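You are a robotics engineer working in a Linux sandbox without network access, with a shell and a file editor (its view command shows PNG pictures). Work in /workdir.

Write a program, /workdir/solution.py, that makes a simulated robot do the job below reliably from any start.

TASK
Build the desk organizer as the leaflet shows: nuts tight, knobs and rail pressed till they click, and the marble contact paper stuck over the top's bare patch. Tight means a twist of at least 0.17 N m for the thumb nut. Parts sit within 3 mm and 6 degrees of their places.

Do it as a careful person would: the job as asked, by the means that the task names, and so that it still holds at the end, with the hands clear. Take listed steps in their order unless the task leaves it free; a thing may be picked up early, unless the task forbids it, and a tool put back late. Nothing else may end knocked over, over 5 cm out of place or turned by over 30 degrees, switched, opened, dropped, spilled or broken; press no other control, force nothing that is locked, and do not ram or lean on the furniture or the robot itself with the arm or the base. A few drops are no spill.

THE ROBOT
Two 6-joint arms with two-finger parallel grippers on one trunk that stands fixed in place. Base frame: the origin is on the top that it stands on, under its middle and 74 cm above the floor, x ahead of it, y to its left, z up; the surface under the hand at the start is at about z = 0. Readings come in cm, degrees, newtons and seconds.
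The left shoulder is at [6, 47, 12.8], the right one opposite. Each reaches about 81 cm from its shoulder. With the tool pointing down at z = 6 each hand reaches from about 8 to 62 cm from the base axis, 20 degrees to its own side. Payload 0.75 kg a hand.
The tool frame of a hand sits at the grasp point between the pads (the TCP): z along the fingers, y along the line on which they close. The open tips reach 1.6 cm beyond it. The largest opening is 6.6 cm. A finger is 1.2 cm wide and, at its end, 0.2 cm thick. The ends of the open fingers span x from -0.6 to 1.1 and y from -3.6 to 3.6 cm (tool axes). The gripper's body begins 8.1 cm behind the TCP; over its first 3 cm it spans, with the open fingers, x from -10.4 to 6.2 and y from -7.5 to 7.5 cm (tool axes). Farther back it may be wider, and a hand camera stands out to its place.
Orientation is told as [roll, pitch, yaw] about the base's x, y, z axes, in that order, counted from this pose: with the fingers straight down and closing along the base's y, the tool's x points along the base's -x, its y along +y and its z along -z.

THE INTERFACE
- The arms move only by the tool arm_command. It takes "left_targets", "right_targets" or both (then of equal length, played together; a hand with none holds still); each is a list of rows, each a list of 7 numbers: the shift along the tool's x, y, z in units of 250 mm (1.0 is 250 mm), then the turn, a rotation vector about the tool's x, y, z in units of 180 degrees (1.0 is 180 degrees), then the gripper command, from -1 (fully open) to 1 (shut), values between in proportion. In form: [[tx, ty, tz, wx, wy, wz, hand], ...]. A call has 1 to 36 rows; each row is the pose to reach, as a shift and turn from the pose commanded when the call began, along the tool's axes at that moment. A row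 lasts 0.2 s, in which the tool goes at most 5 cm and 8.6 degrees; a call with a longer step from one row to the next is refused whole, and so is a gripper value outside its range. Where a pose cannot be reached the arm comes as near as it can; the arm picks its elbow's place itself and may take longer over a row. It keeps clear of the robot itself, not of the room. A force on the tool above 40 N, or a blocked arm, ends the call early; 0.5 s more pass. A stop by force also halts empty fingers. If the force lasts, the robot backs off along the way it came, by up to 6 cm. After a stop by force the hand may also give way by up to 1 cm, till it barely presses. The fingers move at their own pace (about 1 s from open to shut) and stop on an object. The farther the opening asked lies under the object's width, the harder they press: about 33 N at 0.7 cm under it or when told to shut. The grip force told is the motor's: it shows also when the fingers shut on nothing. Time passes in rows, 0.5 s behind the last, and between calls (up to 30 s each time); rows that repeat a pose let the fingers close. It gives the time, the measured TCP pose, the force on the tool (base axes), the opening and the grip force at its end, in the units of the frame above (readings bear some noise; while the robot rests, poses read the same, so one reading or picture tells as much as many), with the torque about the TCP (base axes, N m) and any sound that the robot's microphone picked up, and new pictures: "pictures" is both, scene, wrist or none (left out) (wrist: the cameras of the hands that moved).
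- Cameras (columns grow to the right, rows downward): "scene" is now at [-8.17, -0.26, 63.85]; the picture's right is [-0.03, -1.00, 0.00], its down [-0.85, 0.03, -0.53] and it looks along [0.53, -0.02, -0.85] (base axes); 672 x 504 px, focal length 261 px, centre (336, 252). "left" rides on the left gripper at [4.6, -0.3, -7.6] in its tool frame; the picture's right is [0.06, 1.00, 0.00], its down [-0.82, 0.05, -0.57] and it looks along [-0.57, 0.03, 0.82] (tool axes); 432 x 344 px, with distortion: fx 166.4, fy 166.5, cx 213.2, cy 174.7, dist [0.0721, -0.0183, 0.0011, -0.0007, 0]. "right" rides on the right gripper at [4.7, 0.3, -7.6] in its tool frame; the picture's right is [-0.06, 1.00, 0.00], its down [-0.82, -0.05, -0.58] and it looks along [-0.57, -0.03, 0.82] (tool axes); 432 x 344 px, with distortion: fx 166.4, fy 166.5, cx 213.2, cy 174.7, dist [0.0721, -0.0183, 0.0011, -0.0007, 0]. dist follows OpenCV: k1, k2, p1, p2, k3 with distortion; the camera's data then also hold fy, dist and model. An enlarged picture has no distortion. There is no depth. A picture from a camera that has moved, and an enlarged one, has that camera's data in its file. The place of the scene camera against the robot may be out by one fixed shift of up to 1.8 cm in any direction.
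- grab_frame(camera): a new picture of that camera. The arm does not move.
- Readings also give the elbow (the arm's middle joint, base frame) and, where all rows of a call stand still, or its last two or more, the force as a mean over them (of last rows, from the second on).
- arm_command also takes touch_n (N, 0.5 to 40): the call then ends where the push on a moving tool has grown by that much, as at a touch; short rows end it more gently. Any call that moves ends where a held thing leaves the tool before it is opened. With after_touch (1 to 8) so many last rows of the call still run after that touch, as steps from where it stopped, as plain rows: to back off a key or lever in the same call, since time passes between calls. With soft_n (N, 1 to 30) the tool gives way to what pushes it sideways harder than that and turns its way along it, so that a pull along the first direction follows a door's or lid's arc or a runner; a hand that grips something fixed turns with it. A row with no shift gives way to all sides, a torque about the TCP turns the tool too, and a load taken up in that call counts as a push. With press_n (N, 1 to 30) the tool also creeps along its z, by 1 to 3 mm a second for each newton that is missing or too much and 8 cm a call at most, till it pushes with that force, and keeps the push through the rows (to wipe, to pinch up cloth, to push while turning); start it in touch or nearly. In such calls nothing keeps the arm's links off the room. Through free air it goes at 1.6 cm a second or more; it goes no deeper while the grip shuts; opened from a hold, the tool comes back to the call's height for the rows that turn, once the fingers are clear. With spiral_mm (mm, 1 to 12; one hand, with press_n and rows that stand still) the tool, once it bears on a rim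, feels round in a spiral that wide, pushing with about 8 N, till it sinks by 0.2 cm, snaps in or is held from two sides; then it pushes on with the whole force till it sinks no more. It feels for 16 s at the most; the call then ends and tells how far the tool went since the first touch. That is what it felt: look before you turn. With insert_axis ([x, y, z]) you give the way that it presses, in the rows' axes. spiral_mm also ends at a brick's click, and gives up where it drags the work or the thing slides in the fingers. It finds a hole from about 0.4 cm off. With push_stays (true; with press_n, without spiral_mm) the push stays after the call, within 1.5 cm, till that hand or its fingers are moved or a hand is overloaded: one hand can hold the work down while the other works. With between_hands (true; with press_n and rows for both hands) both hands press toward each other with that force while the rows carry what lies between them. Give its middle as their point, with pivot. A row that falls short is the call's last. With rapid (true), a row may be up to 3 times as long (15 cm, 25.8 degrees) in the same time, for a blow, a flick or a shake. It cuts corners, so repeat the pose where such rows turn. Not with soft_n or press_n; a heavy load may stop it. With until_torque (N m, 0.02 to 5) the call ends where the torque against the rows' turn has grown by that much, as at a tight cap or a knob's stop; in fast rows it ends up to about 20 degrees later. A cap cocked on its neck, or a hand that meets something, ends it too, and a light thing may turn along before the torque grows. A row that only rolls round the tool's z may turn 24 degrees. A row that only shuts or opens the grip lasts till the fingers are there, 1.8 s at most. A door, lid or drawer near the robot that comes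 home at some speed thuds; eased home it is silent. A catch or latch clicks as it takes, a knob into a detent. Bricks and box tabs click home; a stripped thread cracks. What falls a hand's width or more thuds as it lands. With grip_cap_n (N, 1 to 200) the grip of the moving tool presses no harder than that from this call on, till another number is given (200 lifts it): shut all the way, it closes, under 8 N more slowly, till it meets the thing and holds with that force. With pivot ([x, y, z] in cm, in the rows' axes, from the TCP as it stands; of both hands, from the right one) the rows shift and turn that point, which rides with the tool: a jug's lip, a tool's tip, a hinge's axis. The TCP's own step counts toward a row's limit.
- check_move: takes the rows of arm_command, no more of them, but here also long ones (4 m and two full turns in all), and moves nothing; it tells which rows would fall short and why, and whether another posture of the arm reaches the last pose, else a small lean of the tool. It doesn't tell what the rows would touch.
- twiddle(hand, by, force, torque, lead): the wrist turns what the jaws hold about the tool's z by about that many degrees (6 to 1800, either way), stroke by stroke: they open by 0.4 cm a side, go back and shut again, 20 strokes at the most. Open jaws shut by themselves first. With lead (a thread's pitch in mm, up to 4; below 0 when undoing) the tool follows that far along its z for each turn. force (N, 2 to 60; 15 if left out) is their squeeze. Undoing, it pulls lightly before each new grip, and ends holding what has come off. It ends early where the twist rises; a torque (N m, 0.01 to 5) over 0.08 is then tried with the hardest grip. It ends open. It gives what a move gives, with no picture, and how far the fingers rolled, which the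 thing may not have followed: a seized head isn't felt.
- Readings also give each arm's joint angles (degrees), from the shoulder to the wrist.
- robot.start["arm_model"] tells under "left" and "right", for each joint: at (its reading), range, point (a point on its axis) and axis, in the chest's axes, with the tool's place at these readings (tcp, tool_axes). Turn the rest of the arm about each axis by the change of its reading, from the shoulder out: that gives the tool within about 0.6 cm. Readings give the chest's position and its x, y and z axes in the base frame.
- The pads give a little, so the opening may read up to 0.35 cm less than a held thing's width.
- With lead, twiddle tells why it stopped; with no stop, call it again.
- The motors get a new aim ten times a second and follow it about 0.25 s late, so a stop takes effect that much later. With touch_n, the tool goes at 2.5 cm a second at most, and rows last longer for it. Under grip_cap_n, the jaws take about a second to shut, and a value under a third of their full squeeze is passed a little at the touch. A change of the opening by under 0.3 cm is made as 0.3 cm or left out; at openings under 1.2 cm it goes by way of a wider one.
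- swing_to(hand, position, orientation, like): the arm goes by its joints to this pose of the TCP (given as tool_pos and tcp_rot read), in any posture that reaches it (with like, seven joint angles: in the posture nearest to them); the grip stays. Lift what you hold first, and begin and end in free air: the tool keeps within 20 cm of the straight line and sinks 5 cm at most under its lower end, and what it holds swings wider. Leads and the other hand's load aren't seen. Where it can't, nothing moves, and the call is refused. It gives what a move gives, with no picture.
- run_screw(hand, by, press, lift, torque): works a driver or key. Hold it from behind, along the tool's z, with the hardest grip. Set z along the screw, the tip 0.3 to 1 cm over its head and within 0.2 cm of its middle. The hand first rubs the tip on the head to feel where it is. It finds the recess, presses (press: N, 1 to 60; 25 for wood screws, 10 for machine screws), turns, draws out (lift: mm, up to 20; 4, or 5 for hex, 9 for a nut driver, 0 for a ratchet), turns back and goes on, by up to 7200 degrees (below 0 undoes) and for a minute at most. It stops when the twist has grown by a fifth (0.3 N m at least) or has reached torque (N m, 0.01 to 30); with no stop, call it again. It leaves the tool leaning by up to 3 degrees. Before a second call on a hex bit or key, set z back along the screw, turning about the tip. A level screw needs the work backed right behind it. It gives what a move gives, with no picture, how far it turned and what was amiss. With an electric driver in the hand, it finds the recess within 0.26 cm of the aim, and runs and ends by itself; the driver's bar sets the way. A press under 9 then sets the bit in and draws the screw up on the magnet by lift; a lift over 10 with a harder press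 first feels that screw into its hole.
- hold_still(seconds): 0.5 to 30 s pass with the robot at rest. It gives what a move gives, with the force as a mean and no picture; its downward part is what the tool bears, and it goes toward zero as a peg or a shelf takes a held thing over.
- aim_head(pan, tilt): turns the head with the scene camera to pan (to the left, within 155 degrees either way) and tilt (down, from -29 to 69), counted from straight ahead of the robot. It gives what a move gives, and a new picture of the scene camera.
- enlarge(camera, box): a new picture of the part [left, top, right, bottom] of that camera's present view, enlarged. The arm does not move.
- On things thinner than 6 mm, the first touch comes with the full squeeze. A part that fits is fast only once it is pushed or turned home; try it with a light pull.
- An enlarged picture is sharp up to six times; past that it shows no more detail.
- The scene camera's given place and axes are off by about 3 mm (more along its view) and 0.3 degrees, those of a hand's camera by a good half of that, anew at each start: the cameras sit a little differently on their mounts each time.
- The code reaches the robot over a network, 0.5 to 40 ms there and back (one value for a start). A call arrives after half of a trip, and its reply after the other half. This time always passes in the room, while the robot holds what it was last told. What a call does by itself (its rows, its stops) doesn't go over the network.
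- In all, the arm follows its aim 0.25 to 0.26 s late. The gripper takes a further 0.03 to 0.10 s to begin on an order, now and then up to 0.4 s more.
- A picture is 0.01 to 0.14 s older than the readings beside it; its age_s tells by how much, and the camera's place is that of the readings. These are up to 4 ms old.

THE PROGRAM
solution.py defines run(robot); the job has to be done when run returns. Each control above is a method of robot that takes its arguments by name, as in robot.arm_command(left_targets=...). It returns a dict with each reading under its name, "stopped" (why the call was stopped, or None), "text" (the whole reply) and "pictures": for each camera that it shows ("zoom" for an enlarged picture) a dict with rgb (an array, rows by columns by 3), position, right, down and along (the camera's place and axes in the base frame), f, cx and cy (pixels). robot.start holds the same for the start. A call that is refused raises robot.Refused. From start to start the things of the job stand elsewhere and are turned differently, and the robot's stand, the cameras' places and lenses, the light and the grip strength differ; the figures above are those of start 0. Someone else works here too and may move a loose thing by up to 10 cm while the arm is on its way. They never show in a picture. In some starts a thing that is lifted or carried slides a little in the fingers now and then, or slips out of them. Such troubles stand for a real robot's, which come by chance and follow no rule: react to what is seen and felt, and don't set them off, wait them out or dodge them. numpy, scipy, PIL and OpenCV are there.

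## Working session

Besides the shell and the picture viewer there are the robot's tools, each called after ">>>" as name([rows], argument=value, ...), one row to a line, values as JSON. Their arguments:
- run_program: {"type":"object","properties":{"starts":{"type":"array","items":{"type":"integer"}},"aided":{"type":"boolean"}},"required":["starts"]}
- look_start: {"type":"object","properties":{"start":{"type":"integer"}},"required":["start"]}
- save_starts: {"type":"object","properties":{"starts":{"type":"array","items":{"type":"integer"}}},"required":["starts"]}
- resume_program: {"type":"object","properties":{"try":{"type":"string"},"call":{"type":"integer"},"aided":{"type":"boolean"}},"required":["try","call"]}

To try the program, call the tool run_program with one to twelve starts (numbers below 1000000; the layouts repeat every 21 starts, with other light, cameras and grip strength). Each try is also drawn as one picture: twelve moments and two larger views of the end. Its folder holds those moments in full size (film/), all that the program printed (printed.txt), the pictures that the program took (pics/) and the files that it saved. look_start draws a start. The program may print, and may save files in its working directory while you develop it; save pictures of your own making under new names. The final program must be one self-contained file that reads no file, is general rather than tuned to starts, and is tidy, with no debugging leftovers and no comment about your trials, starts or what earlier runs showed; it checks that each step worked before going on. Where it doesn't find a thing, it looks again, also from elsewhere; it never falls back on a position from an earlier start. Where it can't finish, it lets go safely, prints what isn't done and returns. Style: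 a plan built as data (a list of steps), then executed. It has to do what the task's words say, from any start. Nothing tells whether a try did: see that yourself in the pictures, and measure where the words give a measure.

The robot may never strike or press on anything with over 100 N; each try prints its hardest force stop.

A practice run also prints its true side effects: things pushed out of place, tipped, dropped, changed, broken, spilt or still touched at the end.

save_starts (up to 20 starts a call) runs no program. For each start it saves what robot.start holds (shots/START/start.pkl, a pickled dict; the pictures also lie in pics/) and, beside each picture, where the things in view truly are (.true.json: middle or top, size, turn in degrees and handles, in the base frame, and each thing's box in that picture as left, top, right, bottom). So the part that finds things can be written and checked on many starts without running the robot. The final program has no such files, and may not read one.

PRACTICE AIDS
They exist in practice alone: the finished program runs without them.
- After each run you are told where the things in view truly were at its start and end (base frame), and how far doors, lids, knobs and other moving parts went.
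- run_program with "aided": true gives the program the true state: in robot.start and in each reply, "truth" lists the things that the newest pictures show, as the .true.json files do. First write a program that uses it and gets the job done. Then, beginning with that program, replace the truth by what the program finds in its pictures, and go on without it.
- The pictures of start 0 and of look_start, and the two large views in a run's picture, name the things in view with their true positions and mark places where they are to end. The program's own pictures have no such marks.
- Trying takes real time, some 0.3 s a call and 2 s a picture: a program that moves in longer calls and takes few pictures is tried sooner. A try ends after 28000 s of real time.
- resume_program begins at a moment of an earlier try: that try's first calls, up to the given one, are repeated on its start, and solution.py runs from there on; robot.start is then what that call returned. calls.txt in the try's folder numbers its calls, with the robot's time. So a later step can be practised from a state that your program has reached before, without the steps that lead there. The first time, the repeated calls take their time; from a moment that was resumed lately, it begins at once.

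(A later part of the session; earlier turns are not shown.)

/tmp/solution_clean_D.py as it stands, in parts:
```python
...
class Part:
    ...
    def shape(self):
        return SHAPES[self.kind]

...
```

View /workdir/runs/065_start172/film.png

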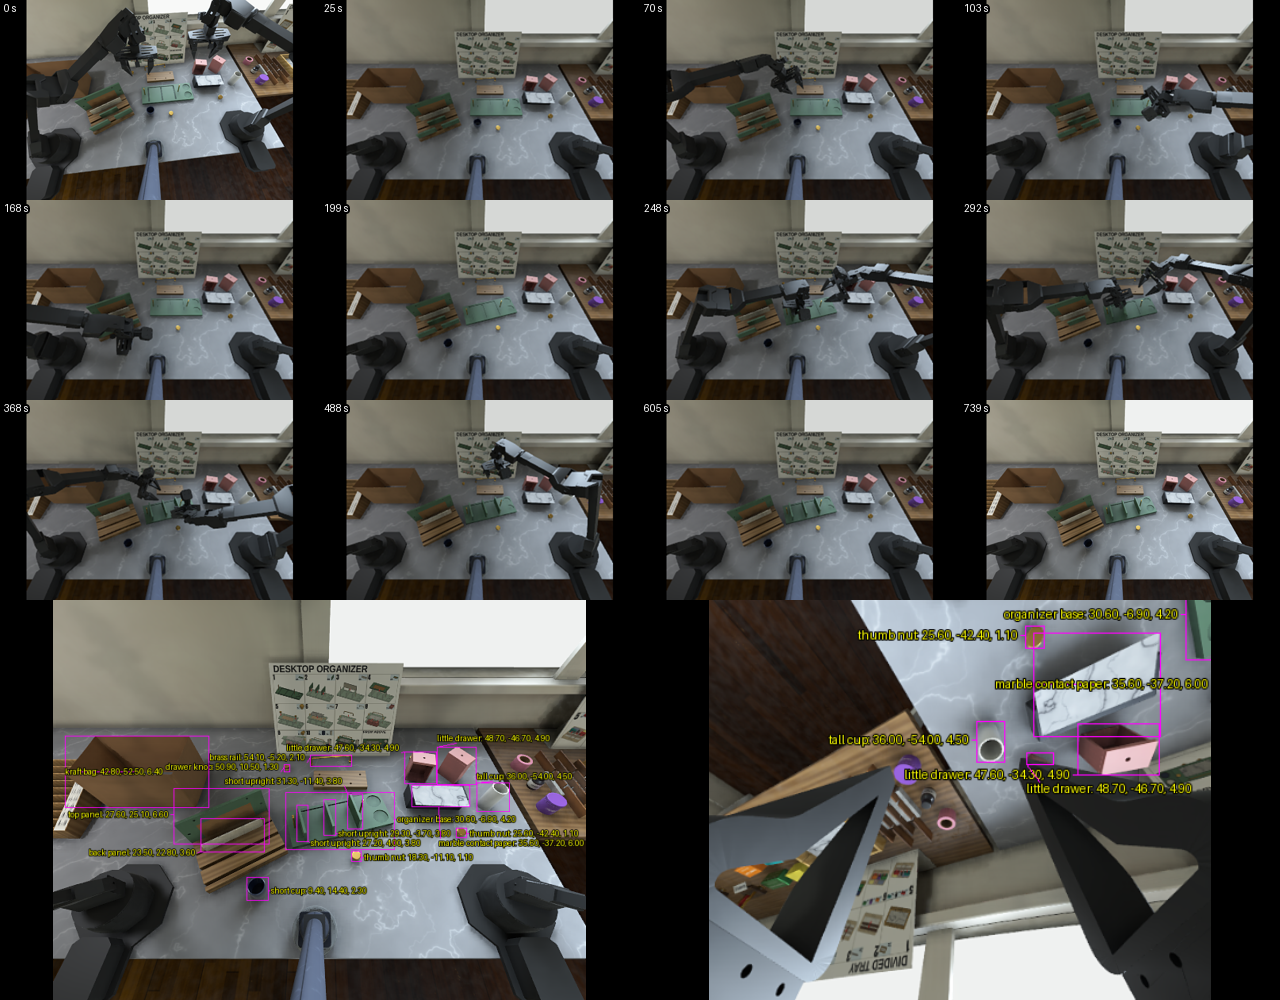

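View /workdir/runs/065_start176/film.png

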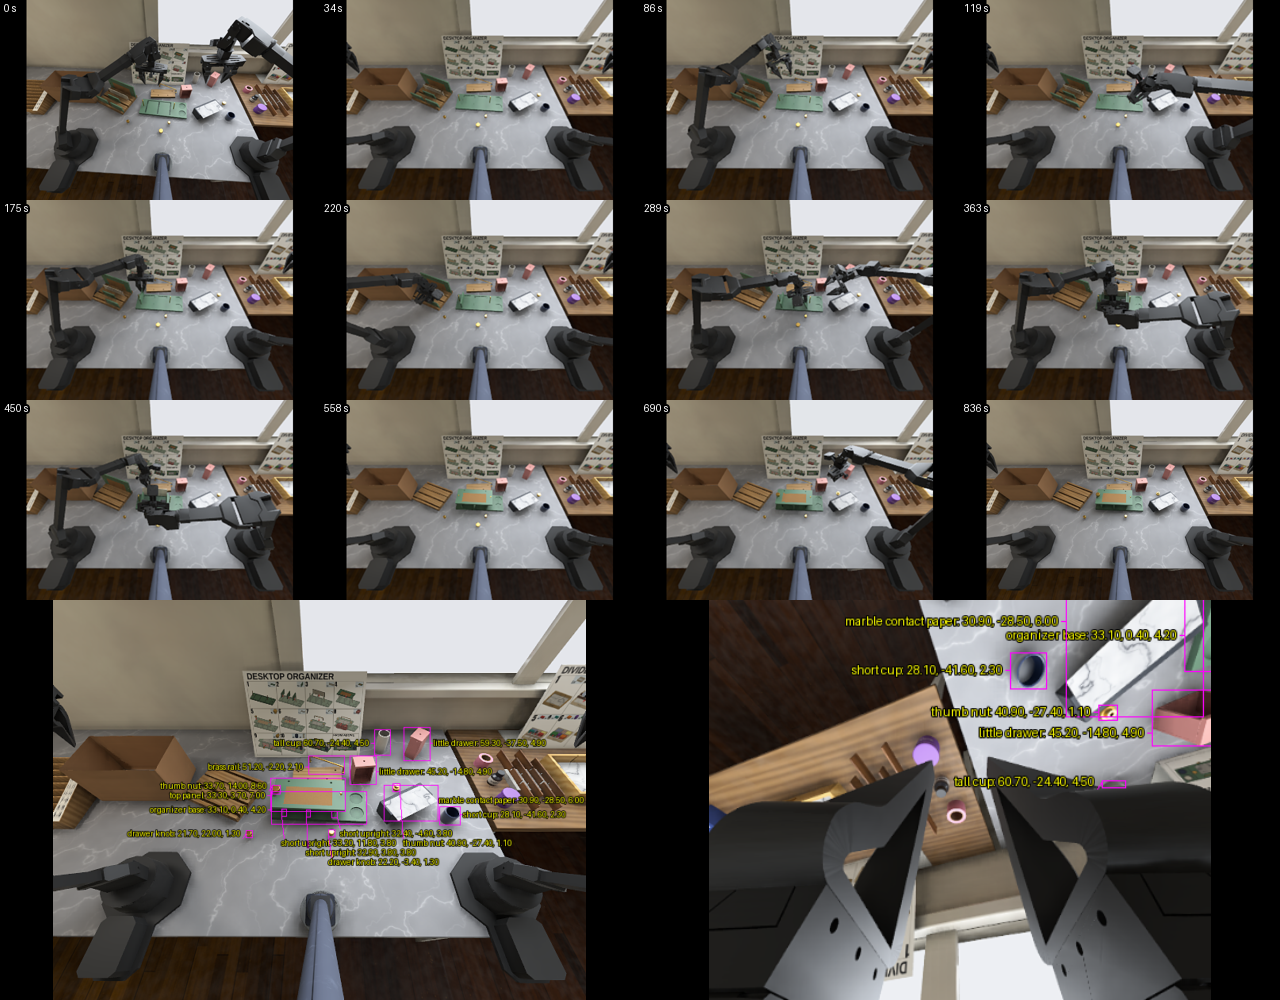

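View /workdir/runs/065_start186/film.png

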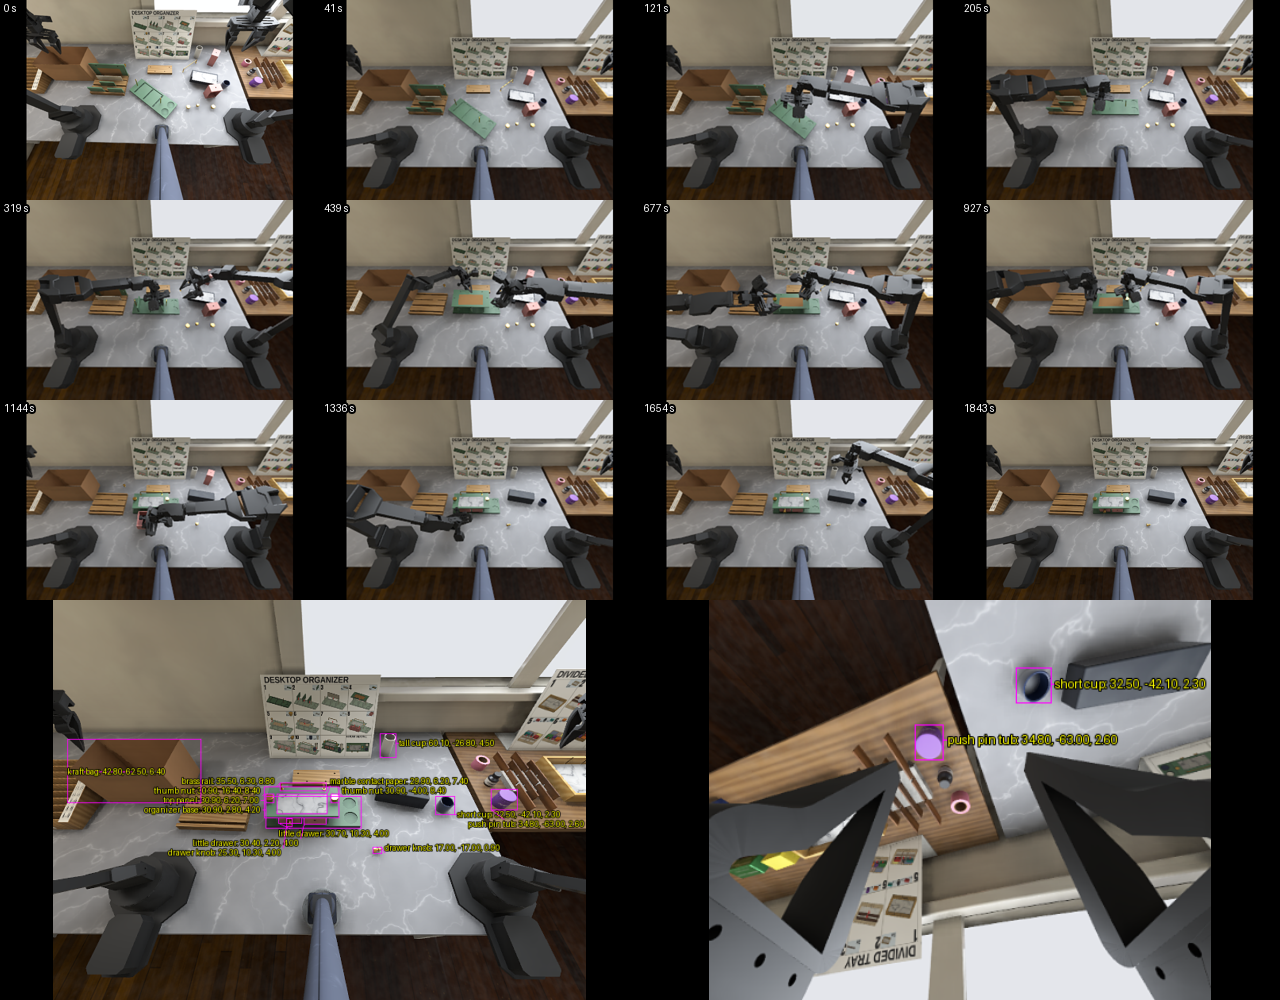

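```bash
cd /workdir; for d in runs/065_*; do echo $d $(stat -c %y $d/pics/$(ls $d/pics | head -1) | cut -c12-19) $(stat -c %y $d/printed.txt | cut -c12-19); done; nproc; sed -n '/^def guesses/,/^def find_base/p' src/e_survey.py | head -150
```

```text
runs/065_start167 00:00:00 23:37:00
runs/065_start169 00:00:00 22:37:35
runs/065_start172 00:00:00 23:06:19
runs/065_start174 00:00:00 23:25:51
runs/065_start176 00:00:00 23:07:37
runs/065_start177 00:00:00 22:37:05
runs/065_start178 00:00:00 23:31:55
runs/065_start181 00:00:00 22:37:36
runs/065_start183 00:00:00 23:29:23
runs/065_start184 00:00:00 22:38:22
runs/065_start185 00:00:00 22:38:15
runs/065_start186 00:00:00 23:44:29
2
def guesses(desk, view, maps, kind, stance):
    """Where the outline of a thing in this stance runs along edges: a score, the spot in the line of sight, and the thing."""
    shape, eye = SHAPES[kind], view.pose[:3, 3]
    step, middle = 2 * shape.spacing, apply(stance, shape.boxes[0][0][:3, 3])
    spots = np.array(np.meshgrid(np.arange(-3, 72, step), np.arange(-59, 72, step), middle[2])).reshape(3, -1).T
    spots = spots[view.holds(view.project(spots))]
    reach = int(0.5 * step * view.f / np.median(apply(inv(view.pose), spots)[:, 2]) + 0.5)
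    colour = HUES.get(kind, plain)
    spots = spots[cv2.dilate(colour(view.log), np.ones((25, 25)))[tuple(view.project(spots).astype(int).T[::-1])] > 0.8]
    hue = cv2.dilate(shows(colour, view.log), np.ones((5, 5))) * unexplained(desk, view)
    disc = cv2.getStructuringElement(cv2.MORPH_ELLIPSE, (2 * reach + 1,) * 2)
    maps = np.array([cv2.blur(cv2.dilate(np.uint8(edges * hue), disc), disc.shape) for edges in maps])
    maps -= np.minimum(maps, np.roll(maps, 4, axis=0) // 2)
    maps[:, [0, -1]] = maps[:, :, [0, -1]] = 100
    spots = spots[~behind_boxes(spots + 0.2 * EZ, eye, desk.blocks(margin=0.4) + desk.fixtures)]
    if (foot := apply(stance, BULK[kind])[:, 2].min()) > 0.6:
        rests = [box for rest in desk.of_kind("rack" if foot < 5 else "top") for box in rest.shape.blocks(rest.pose, 0)]
        spots = spots[behind_boxes(spots - 20 * EZ, 1e4 * EZ, rests)]
    radius = norm((apply(stance, BULK[kind]) - middle)[:, :2], axis=1).max()
    turns = spins(1 if looks_round(kind, stance) else 2 * int(np.pi * radius / step))
    cells, found = (spots / (12 if turns[1:] else 3)).round() @ [1000, 1, 0], []
    for cell, spin in itertools.product(np.unique(cells), turns):
        near = spots[cells == cell]
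        centre = near.mean(axis=0)
        T = pose(centre) @ spin @ pose(-middle) @ stance
        points, tangents, _ = shape.outline(apply(inv(T), eye))
        # The leaflet faces the robot, and the brown box to the robot's right is the next table.
        if len(points) and (kind != "leaflet" or T[0, 1] > 0.8) and (kind != "bag" or T[1, 3] > 0):
            some = np.linspace(0, len(points) - 1, 60).astype(int)
            points, ahead = apply(T, points[some]), apply(T, (points + 0.01 * tangents)[some])
            ways = np.round(np.arctan2(*(view.project(ahead) - view.project(points)).T[::-1]) * 8 / np.pi).astype(int) % 8
            u, v = np.clip(view.project(points + (near - centre)[:, None]) + 0.5, 0, view.size - 1).astype(int).transpose(2, 0, 1)
            scores = maps[ways, v, u].mean(axis=1) / 255
            part = Part(kind, pose(near[scores.argmax()] - centre) @ T)
            found.append((scores.max(), view.on_level(view.project(part.bulk(part.pose).mean(axis=0)), 2), part))
    return sorted(found, key=lambda option: -option[0])


def missing(desk, kind):
    return THINGS.get(kind, 1) - len(desk.of_kind(kind))


def stances(desk, kind):
    """How a thing may be found, apart from where it is kept."""
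    if kind == "paper" or kind in PANELS and kind not in desk.lost:
        return []
    return [*STANCES.get(kind, spins(1)), *FALLEN.get(kind, []) * (kind in desk.lost)]


def recognise(desk, views, part, doubt, least=FOUND):
    """Measures a loose part, and tells whether it is there. After a fall, one side of it may rest on something."""
    found = desk.measure(views, {part: doubt}, least)
    if part.kind not in desk.lost or part.kind in ROUND or not 0.3 < part.support < 0.78:
        return found
    flat, ray = part.pose, (desk.scene_pose() - part.pose)[:3, 3]
    level = min(flat[:3, :3].T, key=lambda axis: abs(axis[2]))
    best = (part.pose, part.support, part.count, part.leaning)
    for spin, tilt in itertools.product(spins(4), (4, 8, 14) if part is desk.base else (8, 20, 35)):
        T = nudged(flat, np.append(np.zeros(3), tilt * apply(spin, level)))
        desk.put(part, pose(-ray / ray[2] * part.corners(T)[:, 2].min()) @ T)
        part.leaning = True
        if desk.measure(views, {part: doubt}, 0.6) and desk.measure(views, {part: 0.3}, max(best[1] + 0.03, 0.82)):
            best, found = (part.pose, part.support, part.count, True), True
    place, part.support, part.count, part.leaning = best
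    desk.put(part, place)
    return found


def likeliest(desk, rivals, eyes, doubt):
    """Takes a closer look at a spot. Of the things that may be there, gives the one that is seen best, or none."""
    views = [desk.look(part.corners(), eye, 2.5) for part in rivals[:1] for eye in eyes]
    rivals = [part for part in rivals if recognise(desk, views, part, doubt, 0.5 if part.kind in FURNITURE else FOUND)
              and part.count > len(part.shape.rows) / 8
              and all(gap(part.pose, other.pose)[0] > 1.5 for other in desk.loose(*SMALL, *PANELS))]
    return sorted(rivals, key=lambda part: part.count * part.shape.spacing * (part.support - 0.6))[-1:]


def contrast(view, stand):
    """How much lighter the sheet is than the stand's top behind it, and than the shade before it."""
    def darkest(y, z):
        points = apply(stand.pose, [[[x, y + off, z] for off in (-0.5, 0, 0.5)] for x in range(-6, 7)])
        return np.median(sample(view.log, view.project(points)).mean(axis=2).min(axis=1))

    return darkest(-1.75, 6) - max(darkest(2.4, 6), darkest(-4.5, 0))


def search(desk, view, maps, eyes, kind):
    """The things of a kind that a view shows and that are not known yet, the surest first."""
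    def ranked(options):
        return sorted(options, key=lambda option: -option[0])

    alike = ("nut", "knob") if kind in ("nut", "knob") else [kind]
    options = ranked(option for other in alike for stance in stances(desk, other)
                     for option in guesses(desk, view, maps, other, stance))
    found, others = {}, desk.of_kind("leaflet", "rack", "stand", *["base", "block"] * (kind in FURNITURE))
    solid = [DESK_TOP, NEXT_TABLE, *(box for part in others if kind not in PANELS for box in part.shape.blocks(part.pose, 0))]
    options = ranked((score * ramp(contrast(view, part), -0.2, 0.6) if kind == "stand" else score, spot, part)
                     for score, spot, part in options[:1500]
                     if kind in ("leaflet", "bag") or distances(part.bulk(part.pose), *zip(*solid)).min() > -0.6)
    for _ in range(6):
        if not options or options[0][0] < 0.25 or sum(part.support > 0.85 for part in found) >= missing(desk, kind):
            break
        rivals, (best, spot, _) = [], options[0]
        for score, middle, part in options:
            if score > 0.7 * best and norm(middle - spot) < 2.2 and all(
                    other.kind != part.kind or np.greater(gap(other.pose, part.pose), (6, 35)).any() for other in rivals):
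                rivals.append(part)
        found |= {part: part.support + best * (kind in FURNITURE)
                  for part in likeliest(desk, rivals[:8], eyes, 2.5 * SHAPES[kind].spacing + 0.2)
                  if part.kind == kind and all(gap(part.pose, other.pose)[0] > 2 for other in found)}
        note('  tried', kind, float(best), spot, [(p.kind, round(p.support, 2)) for p in rivals[:6]])
        options = [option for option in options if norm(option[1] - spot) >= 2.2]
    return sorted(found, key=found.get, reverse=True)


def hunt(desk, view, eyes, kinds):
    """Looks for what is missing of these kinds: where it is kept, then all over a view."""
    maps = edge_maps(view)
    for kind in kinds:
        for place in [holder.pose @ home for keeper, kept, home in HOMES if kept == kind for holder in desk.of_kind(keeper)]:
            if missing(desk, kind):
                desk.parts += likeliest(desk, [Part(kind, place)], eyes, 0.3 if kind in SMALL else 0.8)
        if missing(desk, kind):
            desk.parts += search(desk, view, maps, eyes, kind)[:missing(desk, kind)]


def find_base(desk, view):
```

```bash
cd /workdir; sed -n '/^def approach/,/^class Fitting/p' src/g_skills.py | head -150; sed -n '/^def perform/,/^def attempt/p' src/h_steps.py; grep -n "def lose" -A14 src/*.py | cut -d- -f3-
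```

```text
def approach(desk, stop, T, opening=None):
    """Travels to a pose in free air next to a stop; the hand returns there if anything goes wrong."""
    desk.last_stop, path = stop, stop.arm.follow([T], stop.q)
    if path is None:
        raise OutOfReach(f"the {stop.arm.name} arm does not reach that far")
    desk.travel(stop.arm, path[-1], opening, rest=1)
    stop.arm.exit = [T]


def confirm(desk, part, arm):
    """Takes a close look at a part that the hand is about to grip."""
    views = [desk.look(part.corners(), eye, 1.5) for eye in (arm, None)]
    if not (desk.measure(views, {part: 1.0}) if desk.holder(part) else recognise(desk, views, part, 1.0)):
        if part is not desk.base and not desk.holder(part):
            desk.lose(part)
            hunt(desk, desk.look(part.corners(), arm, 4), [arm, None], [part.kind])
        raise Trouble(f"the {part.kind} is not where it was")
    if part.kind == "drawer":
        place, support = part.pose, part.support
        desk.put(part, place @ turn(EZ, 180))
        if desk.measure(views, {part: 0.5}, support + 0.03):
            raise Trouble("the drawer is the other way round")
        desk.put(part, place)


def pick(desk, part, stop):
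    """Takes a part from where it rests, or from the other hand."""
    arm, hold, giver = stop.arm, stop.hold, desk.holder(part)
    if not giver:
        desk.put(part, stop.place)
        desk.retire(arm.partner)
    approach(desk, stop, stop.tool @ shift(z=-8 if part is desk.base else -3.5), min(hold.opening + 1.5, OPEN))
    confirm(desk, part, arm)
    part.home = part.home or Site([part.pose])
    T = part.pose @ hold.tool
    arm.opening = hold.opening
    arm.move(T @ shift(z=-3), T, speed=6)
    arm.settle(T, PAD, tolerance(T[:3, 2], 0.08, 0.15, 0.7), 2)
    width = arm.grip(0.0)
    note('  gripped', part.kind, width, twist_of(inv(T) @ arm.tool))
    if abs(width - hold.width + 0.1) > 0.3:
        arm.grip(hold.opening)
        raise Trouble(f"the fingers missed the {part.kind}")
    part.grasp = twist(twist_of(inv(arm.tool) @ T) * [1, 0, 1, 0, 1, 0]) @ inv(hold.tool)
    if part is desk.base:
        part.grasp = turn_about(PAD, EX, -BASE_DROOP * hold.tool[1, 0]) @ part.grasp
    part.seat, part.leaning, arm.held, arm.hold, arm.exit = None, False, part, hold, [stop.way[-1] @ T]
    if giver:
        let_go(desk, giver, part)
    arm.move(*(move @ T for move in stop.way), speed=6)


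def let_go(desk, arm, part):
    """Opens the fingers, wider where there is room, and draws them back."""
    roomy = [opening for opening in np.minimum(arm.hold.opening + np.array([0.7, 1.4]), OPEN)
             if min(desk.clearances(arm, [arm.q], opening, but=[part]).values()) > 0.5]
    arm.held, arm.exit = None, []
    arm.grip(max(roomy, default=arm.hold.opening))
    arm.back_off(8 if part is desk.base else 3.5)


def set_down(desk, part, stop):
    arm = stop.arm
    approach(desk, stop, lifted(stop.tool, 7 if part is desk.base else 4))
    desk.measure([desk.look(part.corners(), eye, 1.5) for eye in (arm, None)], {part: 1.3})
    T = stop.place @ inv(part.grasp)
    if part.kind in PANELS:
        arm.settle(lifted(T, 2), apply(inv(T), stop.place[:3, 3] * [1, 1, 0]), tolerance(EZ, 0.06, 0.15, 0.5))
        arm.move(lifted(T, 1.2), speed=2)
    else:
        arm.settle(lifted(T, 2), PAD, tolerance(EZ, 0.5, 0.5, 2), 2)
    arm.settle(lifted(T, 0.3), PAD, tolerance(EZ, 0.2, 0.1, 0.7), 3)
    arm.nudge(PAD, [-0.45 * EZ], tolerance(EZ, 0.03, 0.1, 0.7))
    let_go(desk, arm, part)
    desk.put(part, stop.place)


def work_space(place):
    """The box round the base, at this pose, that is to stay free of loose parts."""
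    return place @ shift(y=-6), np.array([17.0, 15.0, 30.0])


def present_hold(arm):
    """The hand's hold as it is after the part has slid in the fingers."""
    return arm.hold if arm.held.kind == "paper" else replace(arm.hold, tool=inv(arm.held.grasp))


def park(desk, part, avoid, holds=None, turns=None):
    """Puts a part, held or not, on a free spot outside these boxes; a panel goes back into the rack if it can."""
    arm = desk.holder(part)
    takes = [] if arm else [take for take in all_stops(desk, part, take_site(part, holds), desk.arms, 4) if not take.blockers]
    spots = [part.home] * (part.kind in PANELS) + free_spots(desk, part, [part.pose[:3, 3]], 20, avoid, turns)
    for limit, spot, take in itertools.product((5, 25), spots, takes[:10] or [None]):
        down = (take or arm) and best_stop(desk, take.arm if take else arm, part, take.hold if take else present_hold(arm), spot, limit)
        if down and not down.blockers:
            note('park', part.kind, part.pose[:2, 3], down.place[:2, 3])
            if take:
                pick(desk, part, take)
            return set_down(desk, part, down)
    raise Trouble(f"the {part.kind} cannot be put out of the way")


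def fetch(desk, kind, site):
    """Gets a loose part of this kind into a hold in which it can be left at the site. Gives the part and that stop."""
    avoid = [work_space(site.places[0] if kind == "base" else desk.base.pose)]
    for arm in desk.arms:
        if arm.held:
            fits = arm.held.kind == kind and arm.hold in site.holds
            leave = fits and best_stop(desk, arm, arm.held, present_hold(arm), site, 7.0 if kind in SMALL else 99.0)
            if leave and not leave.blockers:
                return arm.held, leave
            park(desk, arm.held, avoid)
    if all(part.doubtful for part in desk.loose(kind)):
        find(desk, kind)
    for _ in range(8):
        astray = [part for part in desk.loose(kind) if gap(part.pose, site.places[0])[0] < 4]
        legs = [(*best_leg(desk, part, site), part) for part in astray or desk.loose(kind)]
        _, stops, direct, part = min(legs, key=lambda leg: leg[0], default=(0, [None], False, None))
        if stops[0] is None and part and part.toppled and all_stops(desk, part, take_site(part, RIGHTING[kind]), desk.arms, 0):
            turns = [turn(EZ, yaw) @ lifted(stance, 0.2) for stance in (FALLEN[kind][0], resting(kind, turn(EX, 105)))
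                     for yaw in (-90, -60, -120)]
            park(desk, part, [(desk.base.pose, [21, 12, 30]), (part.pose, [3, 3, 3])], RIGHTING[kind], turns)
            desk.lose(part)
            find(desk, kind)
            continue
        if stops[0] is None:
            desk.parts = [part for part in desk.parts if part is desk.base or part not in desk.loose(kind)]
            desk.lost ^= {kind}
            raise Trouble(f"no {kind} is in sight and within reach")
        take, *passing, leave = stops
        note('leg', kind, direct, take.arm.name, take.hold.cost, *(stop.q for stop in stops), [p.kind for p in take.blockers + leave.blockers])
        if take.blockers or leave.blockers:
            park(desk, (take.blockers + leave.blockers)[0], avoid + take.shadow() + leave.shadow())
            continue
        pick(desk, part, take)
        if passing:
            approach(desk, passing[0], passing[0].tool)
            pick(desk, part, passing[1])
        if direct:
            return part, leave
        set_down(desk, part, leave)
    raise Trouble(f"the {kind} cannot be brought into a good hold")


def reach_for(desk, part, holds, way=(), arms=None, lead=np.eye(4)):
    """Brings an empty hand next to the easiest of these holds on a seated part, and gives that stop."""
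    stops = all_stops(desk, part, Site([part.pose], list(way), holds, beside=bool(arms)), arms or desk.arms, 0.0)
    if not stops:
        raise Trouble(f"the {part.kind} is out of reach")
    stop = stops[0]
def perform(desk, step):
    if step.kind:
        check_desk(desk)
    if step.bring and not step.part(desk):
        step.bring(desk, step.kind, step.seat)
    if step.bring and step.finish and not step.part(desk).fast:
        inspect(desk, step, 8.0)
    if step.finish:
        step.finish(desk, step.kind, step.seat)
    if step.bring:
        inspect(desk, step, step.proud)


def withdraw(desk):
    """Takes both hands out of the work, with whatever they still hold; one that holds the organizer down goes last."""
    for arm in sorted(desk.arms, key=lambda arm: not arm.held):
        with contextlib.suppress(Trouble, desk.robot.Refused):
            if arm.held and arm.grip(0.0) < arm.hold.width / 2 - 0.1:
                desk.lose(arm.held)
                arm.held = None
            if not arm.held and arm.opening == 0 and arm.width > 0.2:
                arm.grip(min(arm.width + 1.2, OPEN))
            if arm.exit:
                arm.move(*arm.exit, speed=4)
    with contextlib.suppress(Trouble, desk.robot.Refused):
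        desk.clear_view()


def attempt(desk, step):
src/e_shop.py:60:    def lose(self, part):
        """Notes that a part is gone, and may have fallen over."""
        self.lost.add(part.kind)
        if part is not self.base:
            self.parts.remove(part)

    def set_base(self, place):
        self.base.pose = place
        for part in self.parts:
            if part.seat is not None:
                part.pose = place @ part.seat

    # -- pictures --

    def scene_pose(self, errors=None):
```

```bash
cd /workdir; ls dev; for n in 172 176 186; do echo == $n; wc -l runs/065_start$n/calls.txt; done; grep -n -i "left the tool" runs/065_start176/calls.txt | cut -c1-200; sed -n 1,3p runs/065_start176/calls.txt | cut -c1-200; ls runs/065_start176/pics | tail -5; grep -n "^FALLEN" -A14 src/*.py | cut -d- -f3-; grep -n "^RIGHTING" -A4 src/*.py; grep -n "^HOMES" -A8 src/*.py
```

```text
__pycache__
boot.py
build.py
cal1.pkl
cal1.py
cal2.py
cal2b.py
cal3.pkl
cal3.py
col.py
col2.py
col3.py
crop.py
dbuild.py
devrun.py
dims.py
dims2.py
ed.py
fake.py
fall.sh
fing.py
fing2.py
h.py
k.py
map.py
ov.py
pole.py
rep.py
slip.py
st.py
sv.py
sv2.py
svall.sh
t.py
util.py
v1.py
why.py
wy.py
== 172
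480 runs/065_start172/calls.txt
== 176
660 runs/065_start176/calls.txt
== 186
1375 runs/065_start186/calls.txt
1 2.2 s swing_to
2 4.3 s swing_to
3 5.3 s aim_head
694_zoom.png
696_zoom.json
696_zoom.png
697_zoom.json
697_zoom.png

          **{kind: [*(shift(z=2.4) @ STANCES[kind]), shift(z=0.8) @ STANCES[kind][-1]] for kind in PANELS},
          "knob": [shift(0, 1.5, 0.44) @ turn(EX, 76), shift(z=2.6) @ TOOL_DOWN],
          **{kind: [shift(0, height / 2, radius) @ turn(EX, 90), shift(z=height) @ TOOL_DOWN]
             for kind, radius, height in (("nut", 1.25, 2.1), ("tall cup", 2.2, 9.0), ("short cup", 2.2, 4.5))}}
src/c_parts.py:189:FALLEN["nut"].append(resting("nut", turn(EX, 67)))
src/c_parts.py:190:FALLEN["nut"] += [shift(z=ROOF) @ stance for stance in (np.eye(4), *FALLEN["nut"])]
src/c_parts.py:191:FALLEN["rail"] = [shift(z=ROOF) @ STANCES["rail"][0]]


def looks_round(kind, place):
    return kind in ROUND and abs(place[2, 2]) > 0.95


@dataclass(eq=False)
class Part:
    """A thing on the desk. It lies at pose, or sits at seat on the base, or is held at grasp in a hand."""
    kind: str
    pose: np.ndarray
    seat: np.ndarray = None
    grasp: np.ndarray = None
    fast: bool = False
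src/f_plan.py:76:RIGHTING = {kind: fan([0, 0, foot], EZ, EY, width, 1.2, [30, 45, 55]) + fan([0, 0, head], EZ, EY, HOLDS[kind][0].width, 1.2, [75, 90, 105])
src/f_plan.py-77-            for kind, foot, width, head in (("nut", 0.4, 1.6, 1.6), ("knob", 0.8, 1.3, 2.15), ("tall cup", 2, 4.4, 4),
src/f_plan.py-78-                                            ("short cup", 2, 4.4, 2))}
src/f_plan.py-79-ALIKE = {kind: spins(24 if kind in ROUND else 2 if kind in ("upright", "back", "rail") else 1) for kind in SHAPES}
src/f_plan.py-80-UP = [shift(z=1.5), shift(z=3.5)]
src/c_parts.py:161:HOMES = [("rack", "top", shift(z=6.6) @ turn(EX, 90)), ("rack", "back", shift(0, -4.6, 3.6)),
src/c_parts.py-162-         *(("rack", "upright", shift(x, y, 3.6)) for x, y in ((-6.3, -13.8), (6.3, -13.8), (0, -9.2))),
src/c_parts.py-163-         ("stand", "paper", shift(0, -1.75, 6.0)), ("block", "rail", shift(0, 1.8, 1.8 - PEG)),
src/c_parts.py-164-         *(("block", "knob", shift(x, -2.2, 1.8 - PEG)) for x in (-3.5, 3.5))]
src/c_parts.py-165-for keeper, kept, home in HOMES[:6]:
src/c_parts.py-166-    SHAPES[keeper].join(SHAPES[kept], home)
src/c_parts.py-167-FINGERS = make_fingers()
src/c_parts.py-168-BULK = {kind: np.concatenate([apply(box, grid_points(-half, half, 2.0)) for box, half in shape.boxes[::2 if kind in ROUND else 1]])
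src/c_parts.py-169-        for kind, shape in SHAPES.items()}
```

```bash
cd /workdir; cat > /tmp/sheet.py <<'EOF'
import sys,glob,os,cv2,numpy as np
run,a,b,out=sys.argv[1],int(sys.argv[2]),int(sys.argv[3]),sys.argv[4]
fs=[f for f in sorted(glob.glob(f'/workdir/runs/{run}/pics/*.png'),key=lambda f:int(os.path.basename(f).split('_')[0])) if a<=int(os.path.basename(f).split('_')[0])<=b][:48]
T=[]
for f in fs:
    im=cv2.imread(f); s=min(200/im.shape[1],160/im.shape[0]); im=cv2.resize(im,None,fx=s,fy=s,interpolation=cv2.INTER_AREA); t=np.zeros((160,200,3),np.uint8); t[:im.shape[0],:im.shape[1]]=im[:160,:200]
    cv2.putText(t,os.path.basename(f)[:-4],(2,12),0,.45,(0,255,255),1); T.append(t)
while len(T)%8: T.append(T[0]*0)
cv2.imwrite(out,np.vstack([np.hstack(T[i:i+8]) for i in range(0,len(T),8)]))
EOF
ls runs/065_start172/pics/*.png | tail -1; ls runs/065_start186/pics/*.png | sed 's/.*\///' | sort -n | tail -1
awk '$4!="enlarge"{printf "%s:%s:%s ", $1,int($2),substr($4,1,3)}' runs/065_start172/calls.txt | tr ' ' '\n' | awk -F: '$2>355 && $2<450' | tr '\n' ' '; echo
python3 /tmp/sheet.py 065_start176 630 700 /tmp/a176.png; python3 /tmp/sheet.py 065_start172 275 350 /tmp/a172.png; cat dev/rep.py | head -40; cat dev/boot.py | head -40; cat runs/065_start176/pics/697_zoom.json
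```

```text
runs/065_start172/pics/513_zoom.png
1434_zoom.png
252:356:arm 253:357:arm 254:358:arm 255:359:arm 256:361:arm 257:362:arm 258:363:arm 259:363:arm 260:364:arm 261:365:arm 264:367:arm 265:368:arm 266:373:arm 267:377:arm 276:383:arm 294:401:arm 295:405:arm 
import sys;sys.path.insert(0,'/workdir/dev')
from util import *
import e_shop
IMS=[]
def show(ss,x):
    vs=[]
    for s in ss:
        if not any(s.view is v for v in vs): vs.append(s.view)
    for v in vs: IMS.append(draw([s for s in ss if s.view is v],x,1.5 if v.size[0]<500 else 1))
e_shop.SHOW=show
def rec(run,n):
    return pickle.load(open(f'/workdir/runs/{run}/rec/{n:03d}.pkl','rb'))
def rect(v,T,xr,yr,s=150,step=.2):
    xs=np.arange(xr[0],xr[1],1/s);ys=np.arange(yr[1],yr[0],-1/s)
    P=np.stack([*np.meshgrid(xs,ys),np.zeros((len(ys),len(xs)))],-1)
    im=cv2.remap(v.rgb[...,::-1].copy(),v.project(apply(T,P)).astype(np.float32),None,cv2.INTER_CUBIC);o=im.copy()
    for k in range(-100,100):
        c=(255,255,0) if k%5 else (0,0,255)
        cv2.line(o,(int((k*step-xr[0])*s),0),(int((k*step-xr[0])*s),9999),c);cv2.line(o,(0,int((yr[1]-k*step)*s)),(9999,int((yr[1]-k*step)*s)),c)
    return cv2.addWeighted(im,.7,o,.3,0)
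if __name__=='__main__':
    for n in sys.argv[2:]:
        desk,views,doubts=rec(sys.argv[1],int(n));desk.measure(views,doubts)
    mont(IMS,3)
import sys,pickle,os,time,traceback
sys.path.insert(0,'/workdir/dev')
from util import *
import e_shop
START=int(os.getcwd().split('start')[-1].split('_')[0]) if 'start' in os.getcwd() else -1
KIND={'organizer base':'base','short upright':'upright','back panel':'back','top panel':'top','little drawer':'drawer','tall cup':'tall cup','short cup':'short cup','marble contact paper':'paper','thumb nut':'nut','drawer knob':'knob','brass rail':'rail'}
class Proxy:
    def __init__(s,robot,n=0):
        s.r=robot;s.start=robot.start;s.Refused=robot.Refused;s.n=n;s.truth='truth' in robot.start;s.f=open('log.txt','a');s.t=0
    def __getattr__(s,name):
        def call(**k):
            brief={a:(len(b) if 'targets' in a else np.round(b,1).tolist() if isinstance(b,list) else b) for a,b in k.items()}
            try: r=getattr(s.r,name)(**k)
            except s.Refused as e:
                s.f.write(f'   REFUSED {name} {brief} {e}\n');s.f.flush();raise
            s.n+=1;s.last=r;s.t=r.get('time_s',s.t)
            if r.get('truth'): s.truth=r['truth']
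            extra=[l for l in r['text'].splitlines() if not l.startswith(('left_','right_','chest','head pan','time_s')) and 'pics/' not in l] if name!='enlarge' else ''
            s.f.write(f"{s.n} t{s.t} {name} {brief} {r['stopped'] or ''} {' | '.join(extra)[:400]}\n");s.f.flush()
            return r
        return call
def from_truth(desk,truth):
    for t in truth:
        k=KIND.get(t['name'])
        if not k: continue
        x,y,z=t['centre'];yaw=t['yaw'];foot=t['foot_top_z'][0]
        P=flat_pose(x,y,yaw,z if k in('upright','back','top','paper') else 4.85 if k=='drawer' else foot)
        if k=='rail' and t['tilt']>45: P=flat_pose(x,y,yaw)@STANCES['rail'][0]
        if k=='top': desk.parts.append(Part('rack',flat_pose(x,y,yaw)));P=P@turn(EX,90)
        if k=='paper': desk.parts.append(Part('stand',P@shift(0,1.75,-6)))
        desk.parts.append(Part(k,P))
        if k=='base': desk.base=desk.parts[-1]
def save(desk,name):
    r=desk.robot
    for o in (desk,*desk.arms): o.robot=None
    pickle.dump((r.n,desk),open(name+'.pkl','wb'))
    for o in (desk,*desk.arms): o.robot=r
    print('saved',name,'call',r.n,'t',r.t)
def load(robot,fn):
    n,desk=pickle.load(open(fn,'rb'));r=Proxy(robot,n)
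{"position": [-7.76, 0.0, 64.29], "right": [0.0004, -1.0, 0.0], "down": [-0.819, -0.0003, -0.5737], "along": [0.5737, 0.0002, -0.819], "f": 1961.2, "cx": -336.0, "cy": 364.0, "age_s": 0.045}
```

View /tmp/a176.png

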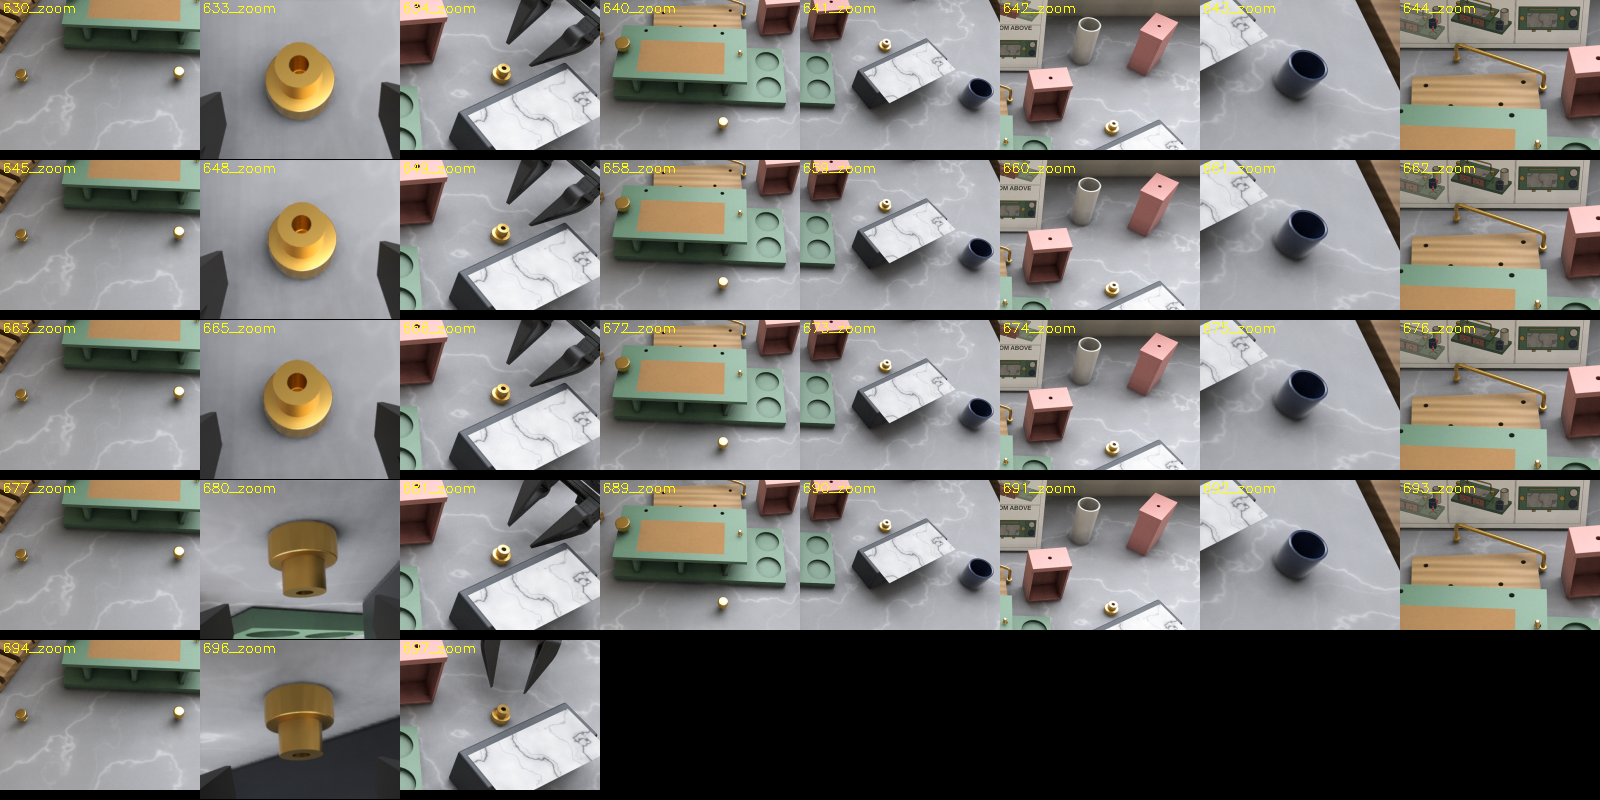

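View /tmp/a172.png

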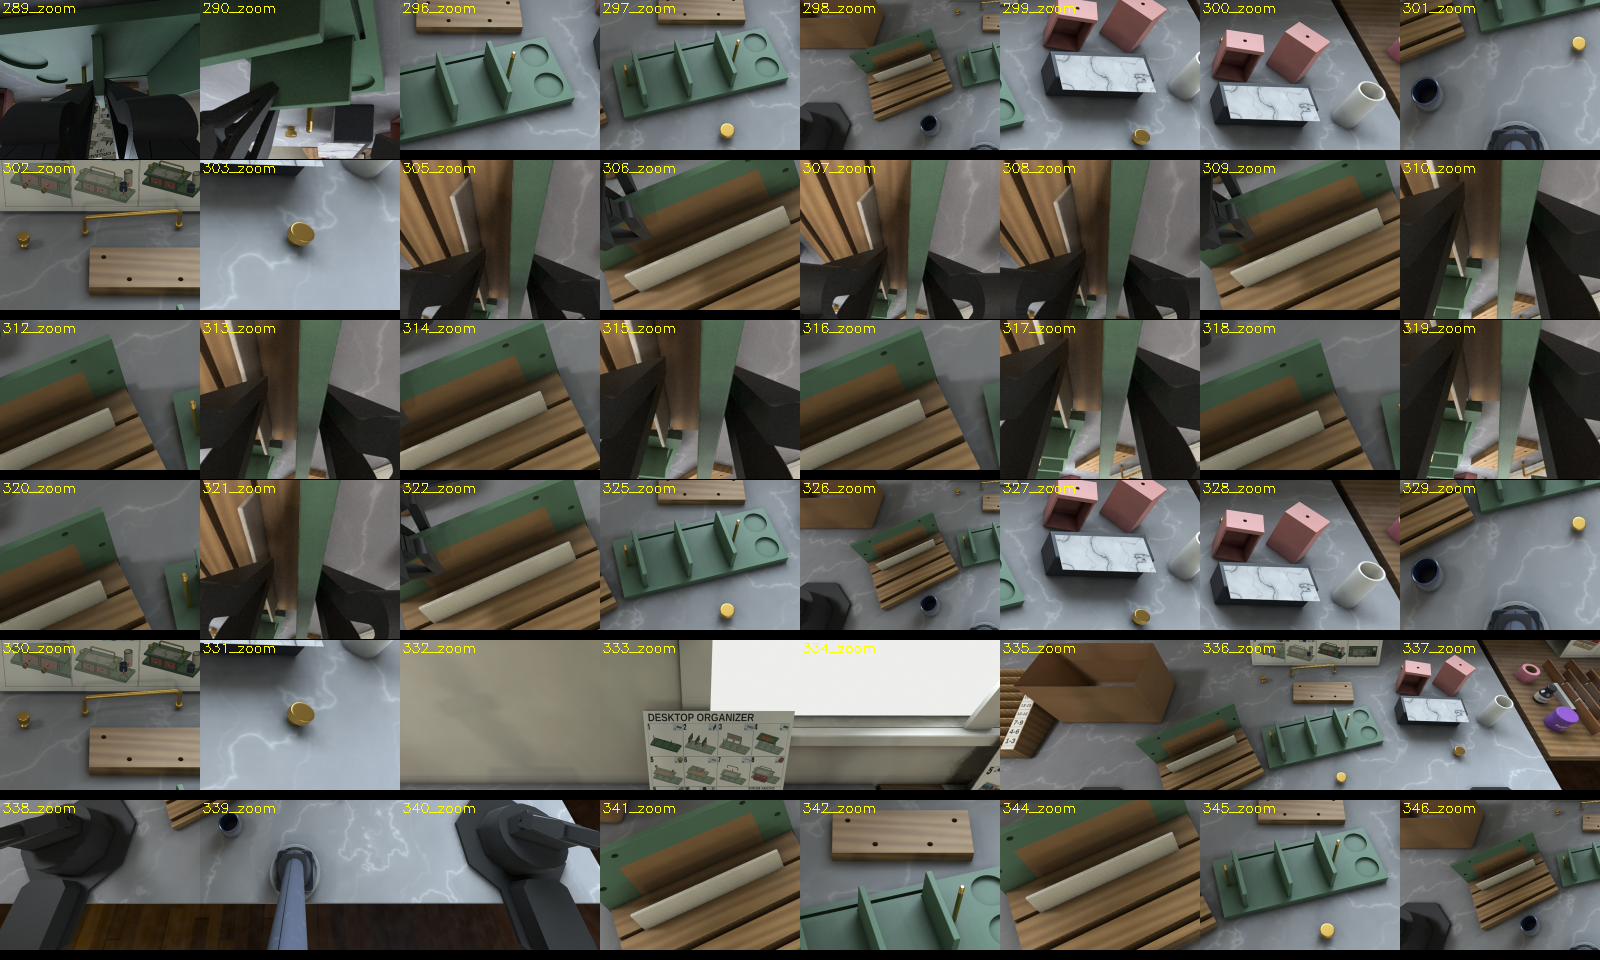

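>>> save_starts(starts=[172,176,186])

```text
shots/172: start.pkl, pics/000_scene.true.json, pics/000_right.true.json, pics/000_left.true.json
shots/176: start.pkl, pics/000_scene.true.json, pics/000_right.true.json, pics/000_left.true.json
shots/186: start.pkl, pics/000_scene.true.json, pics/000_right.true.json, pics/000_left.true.json
```

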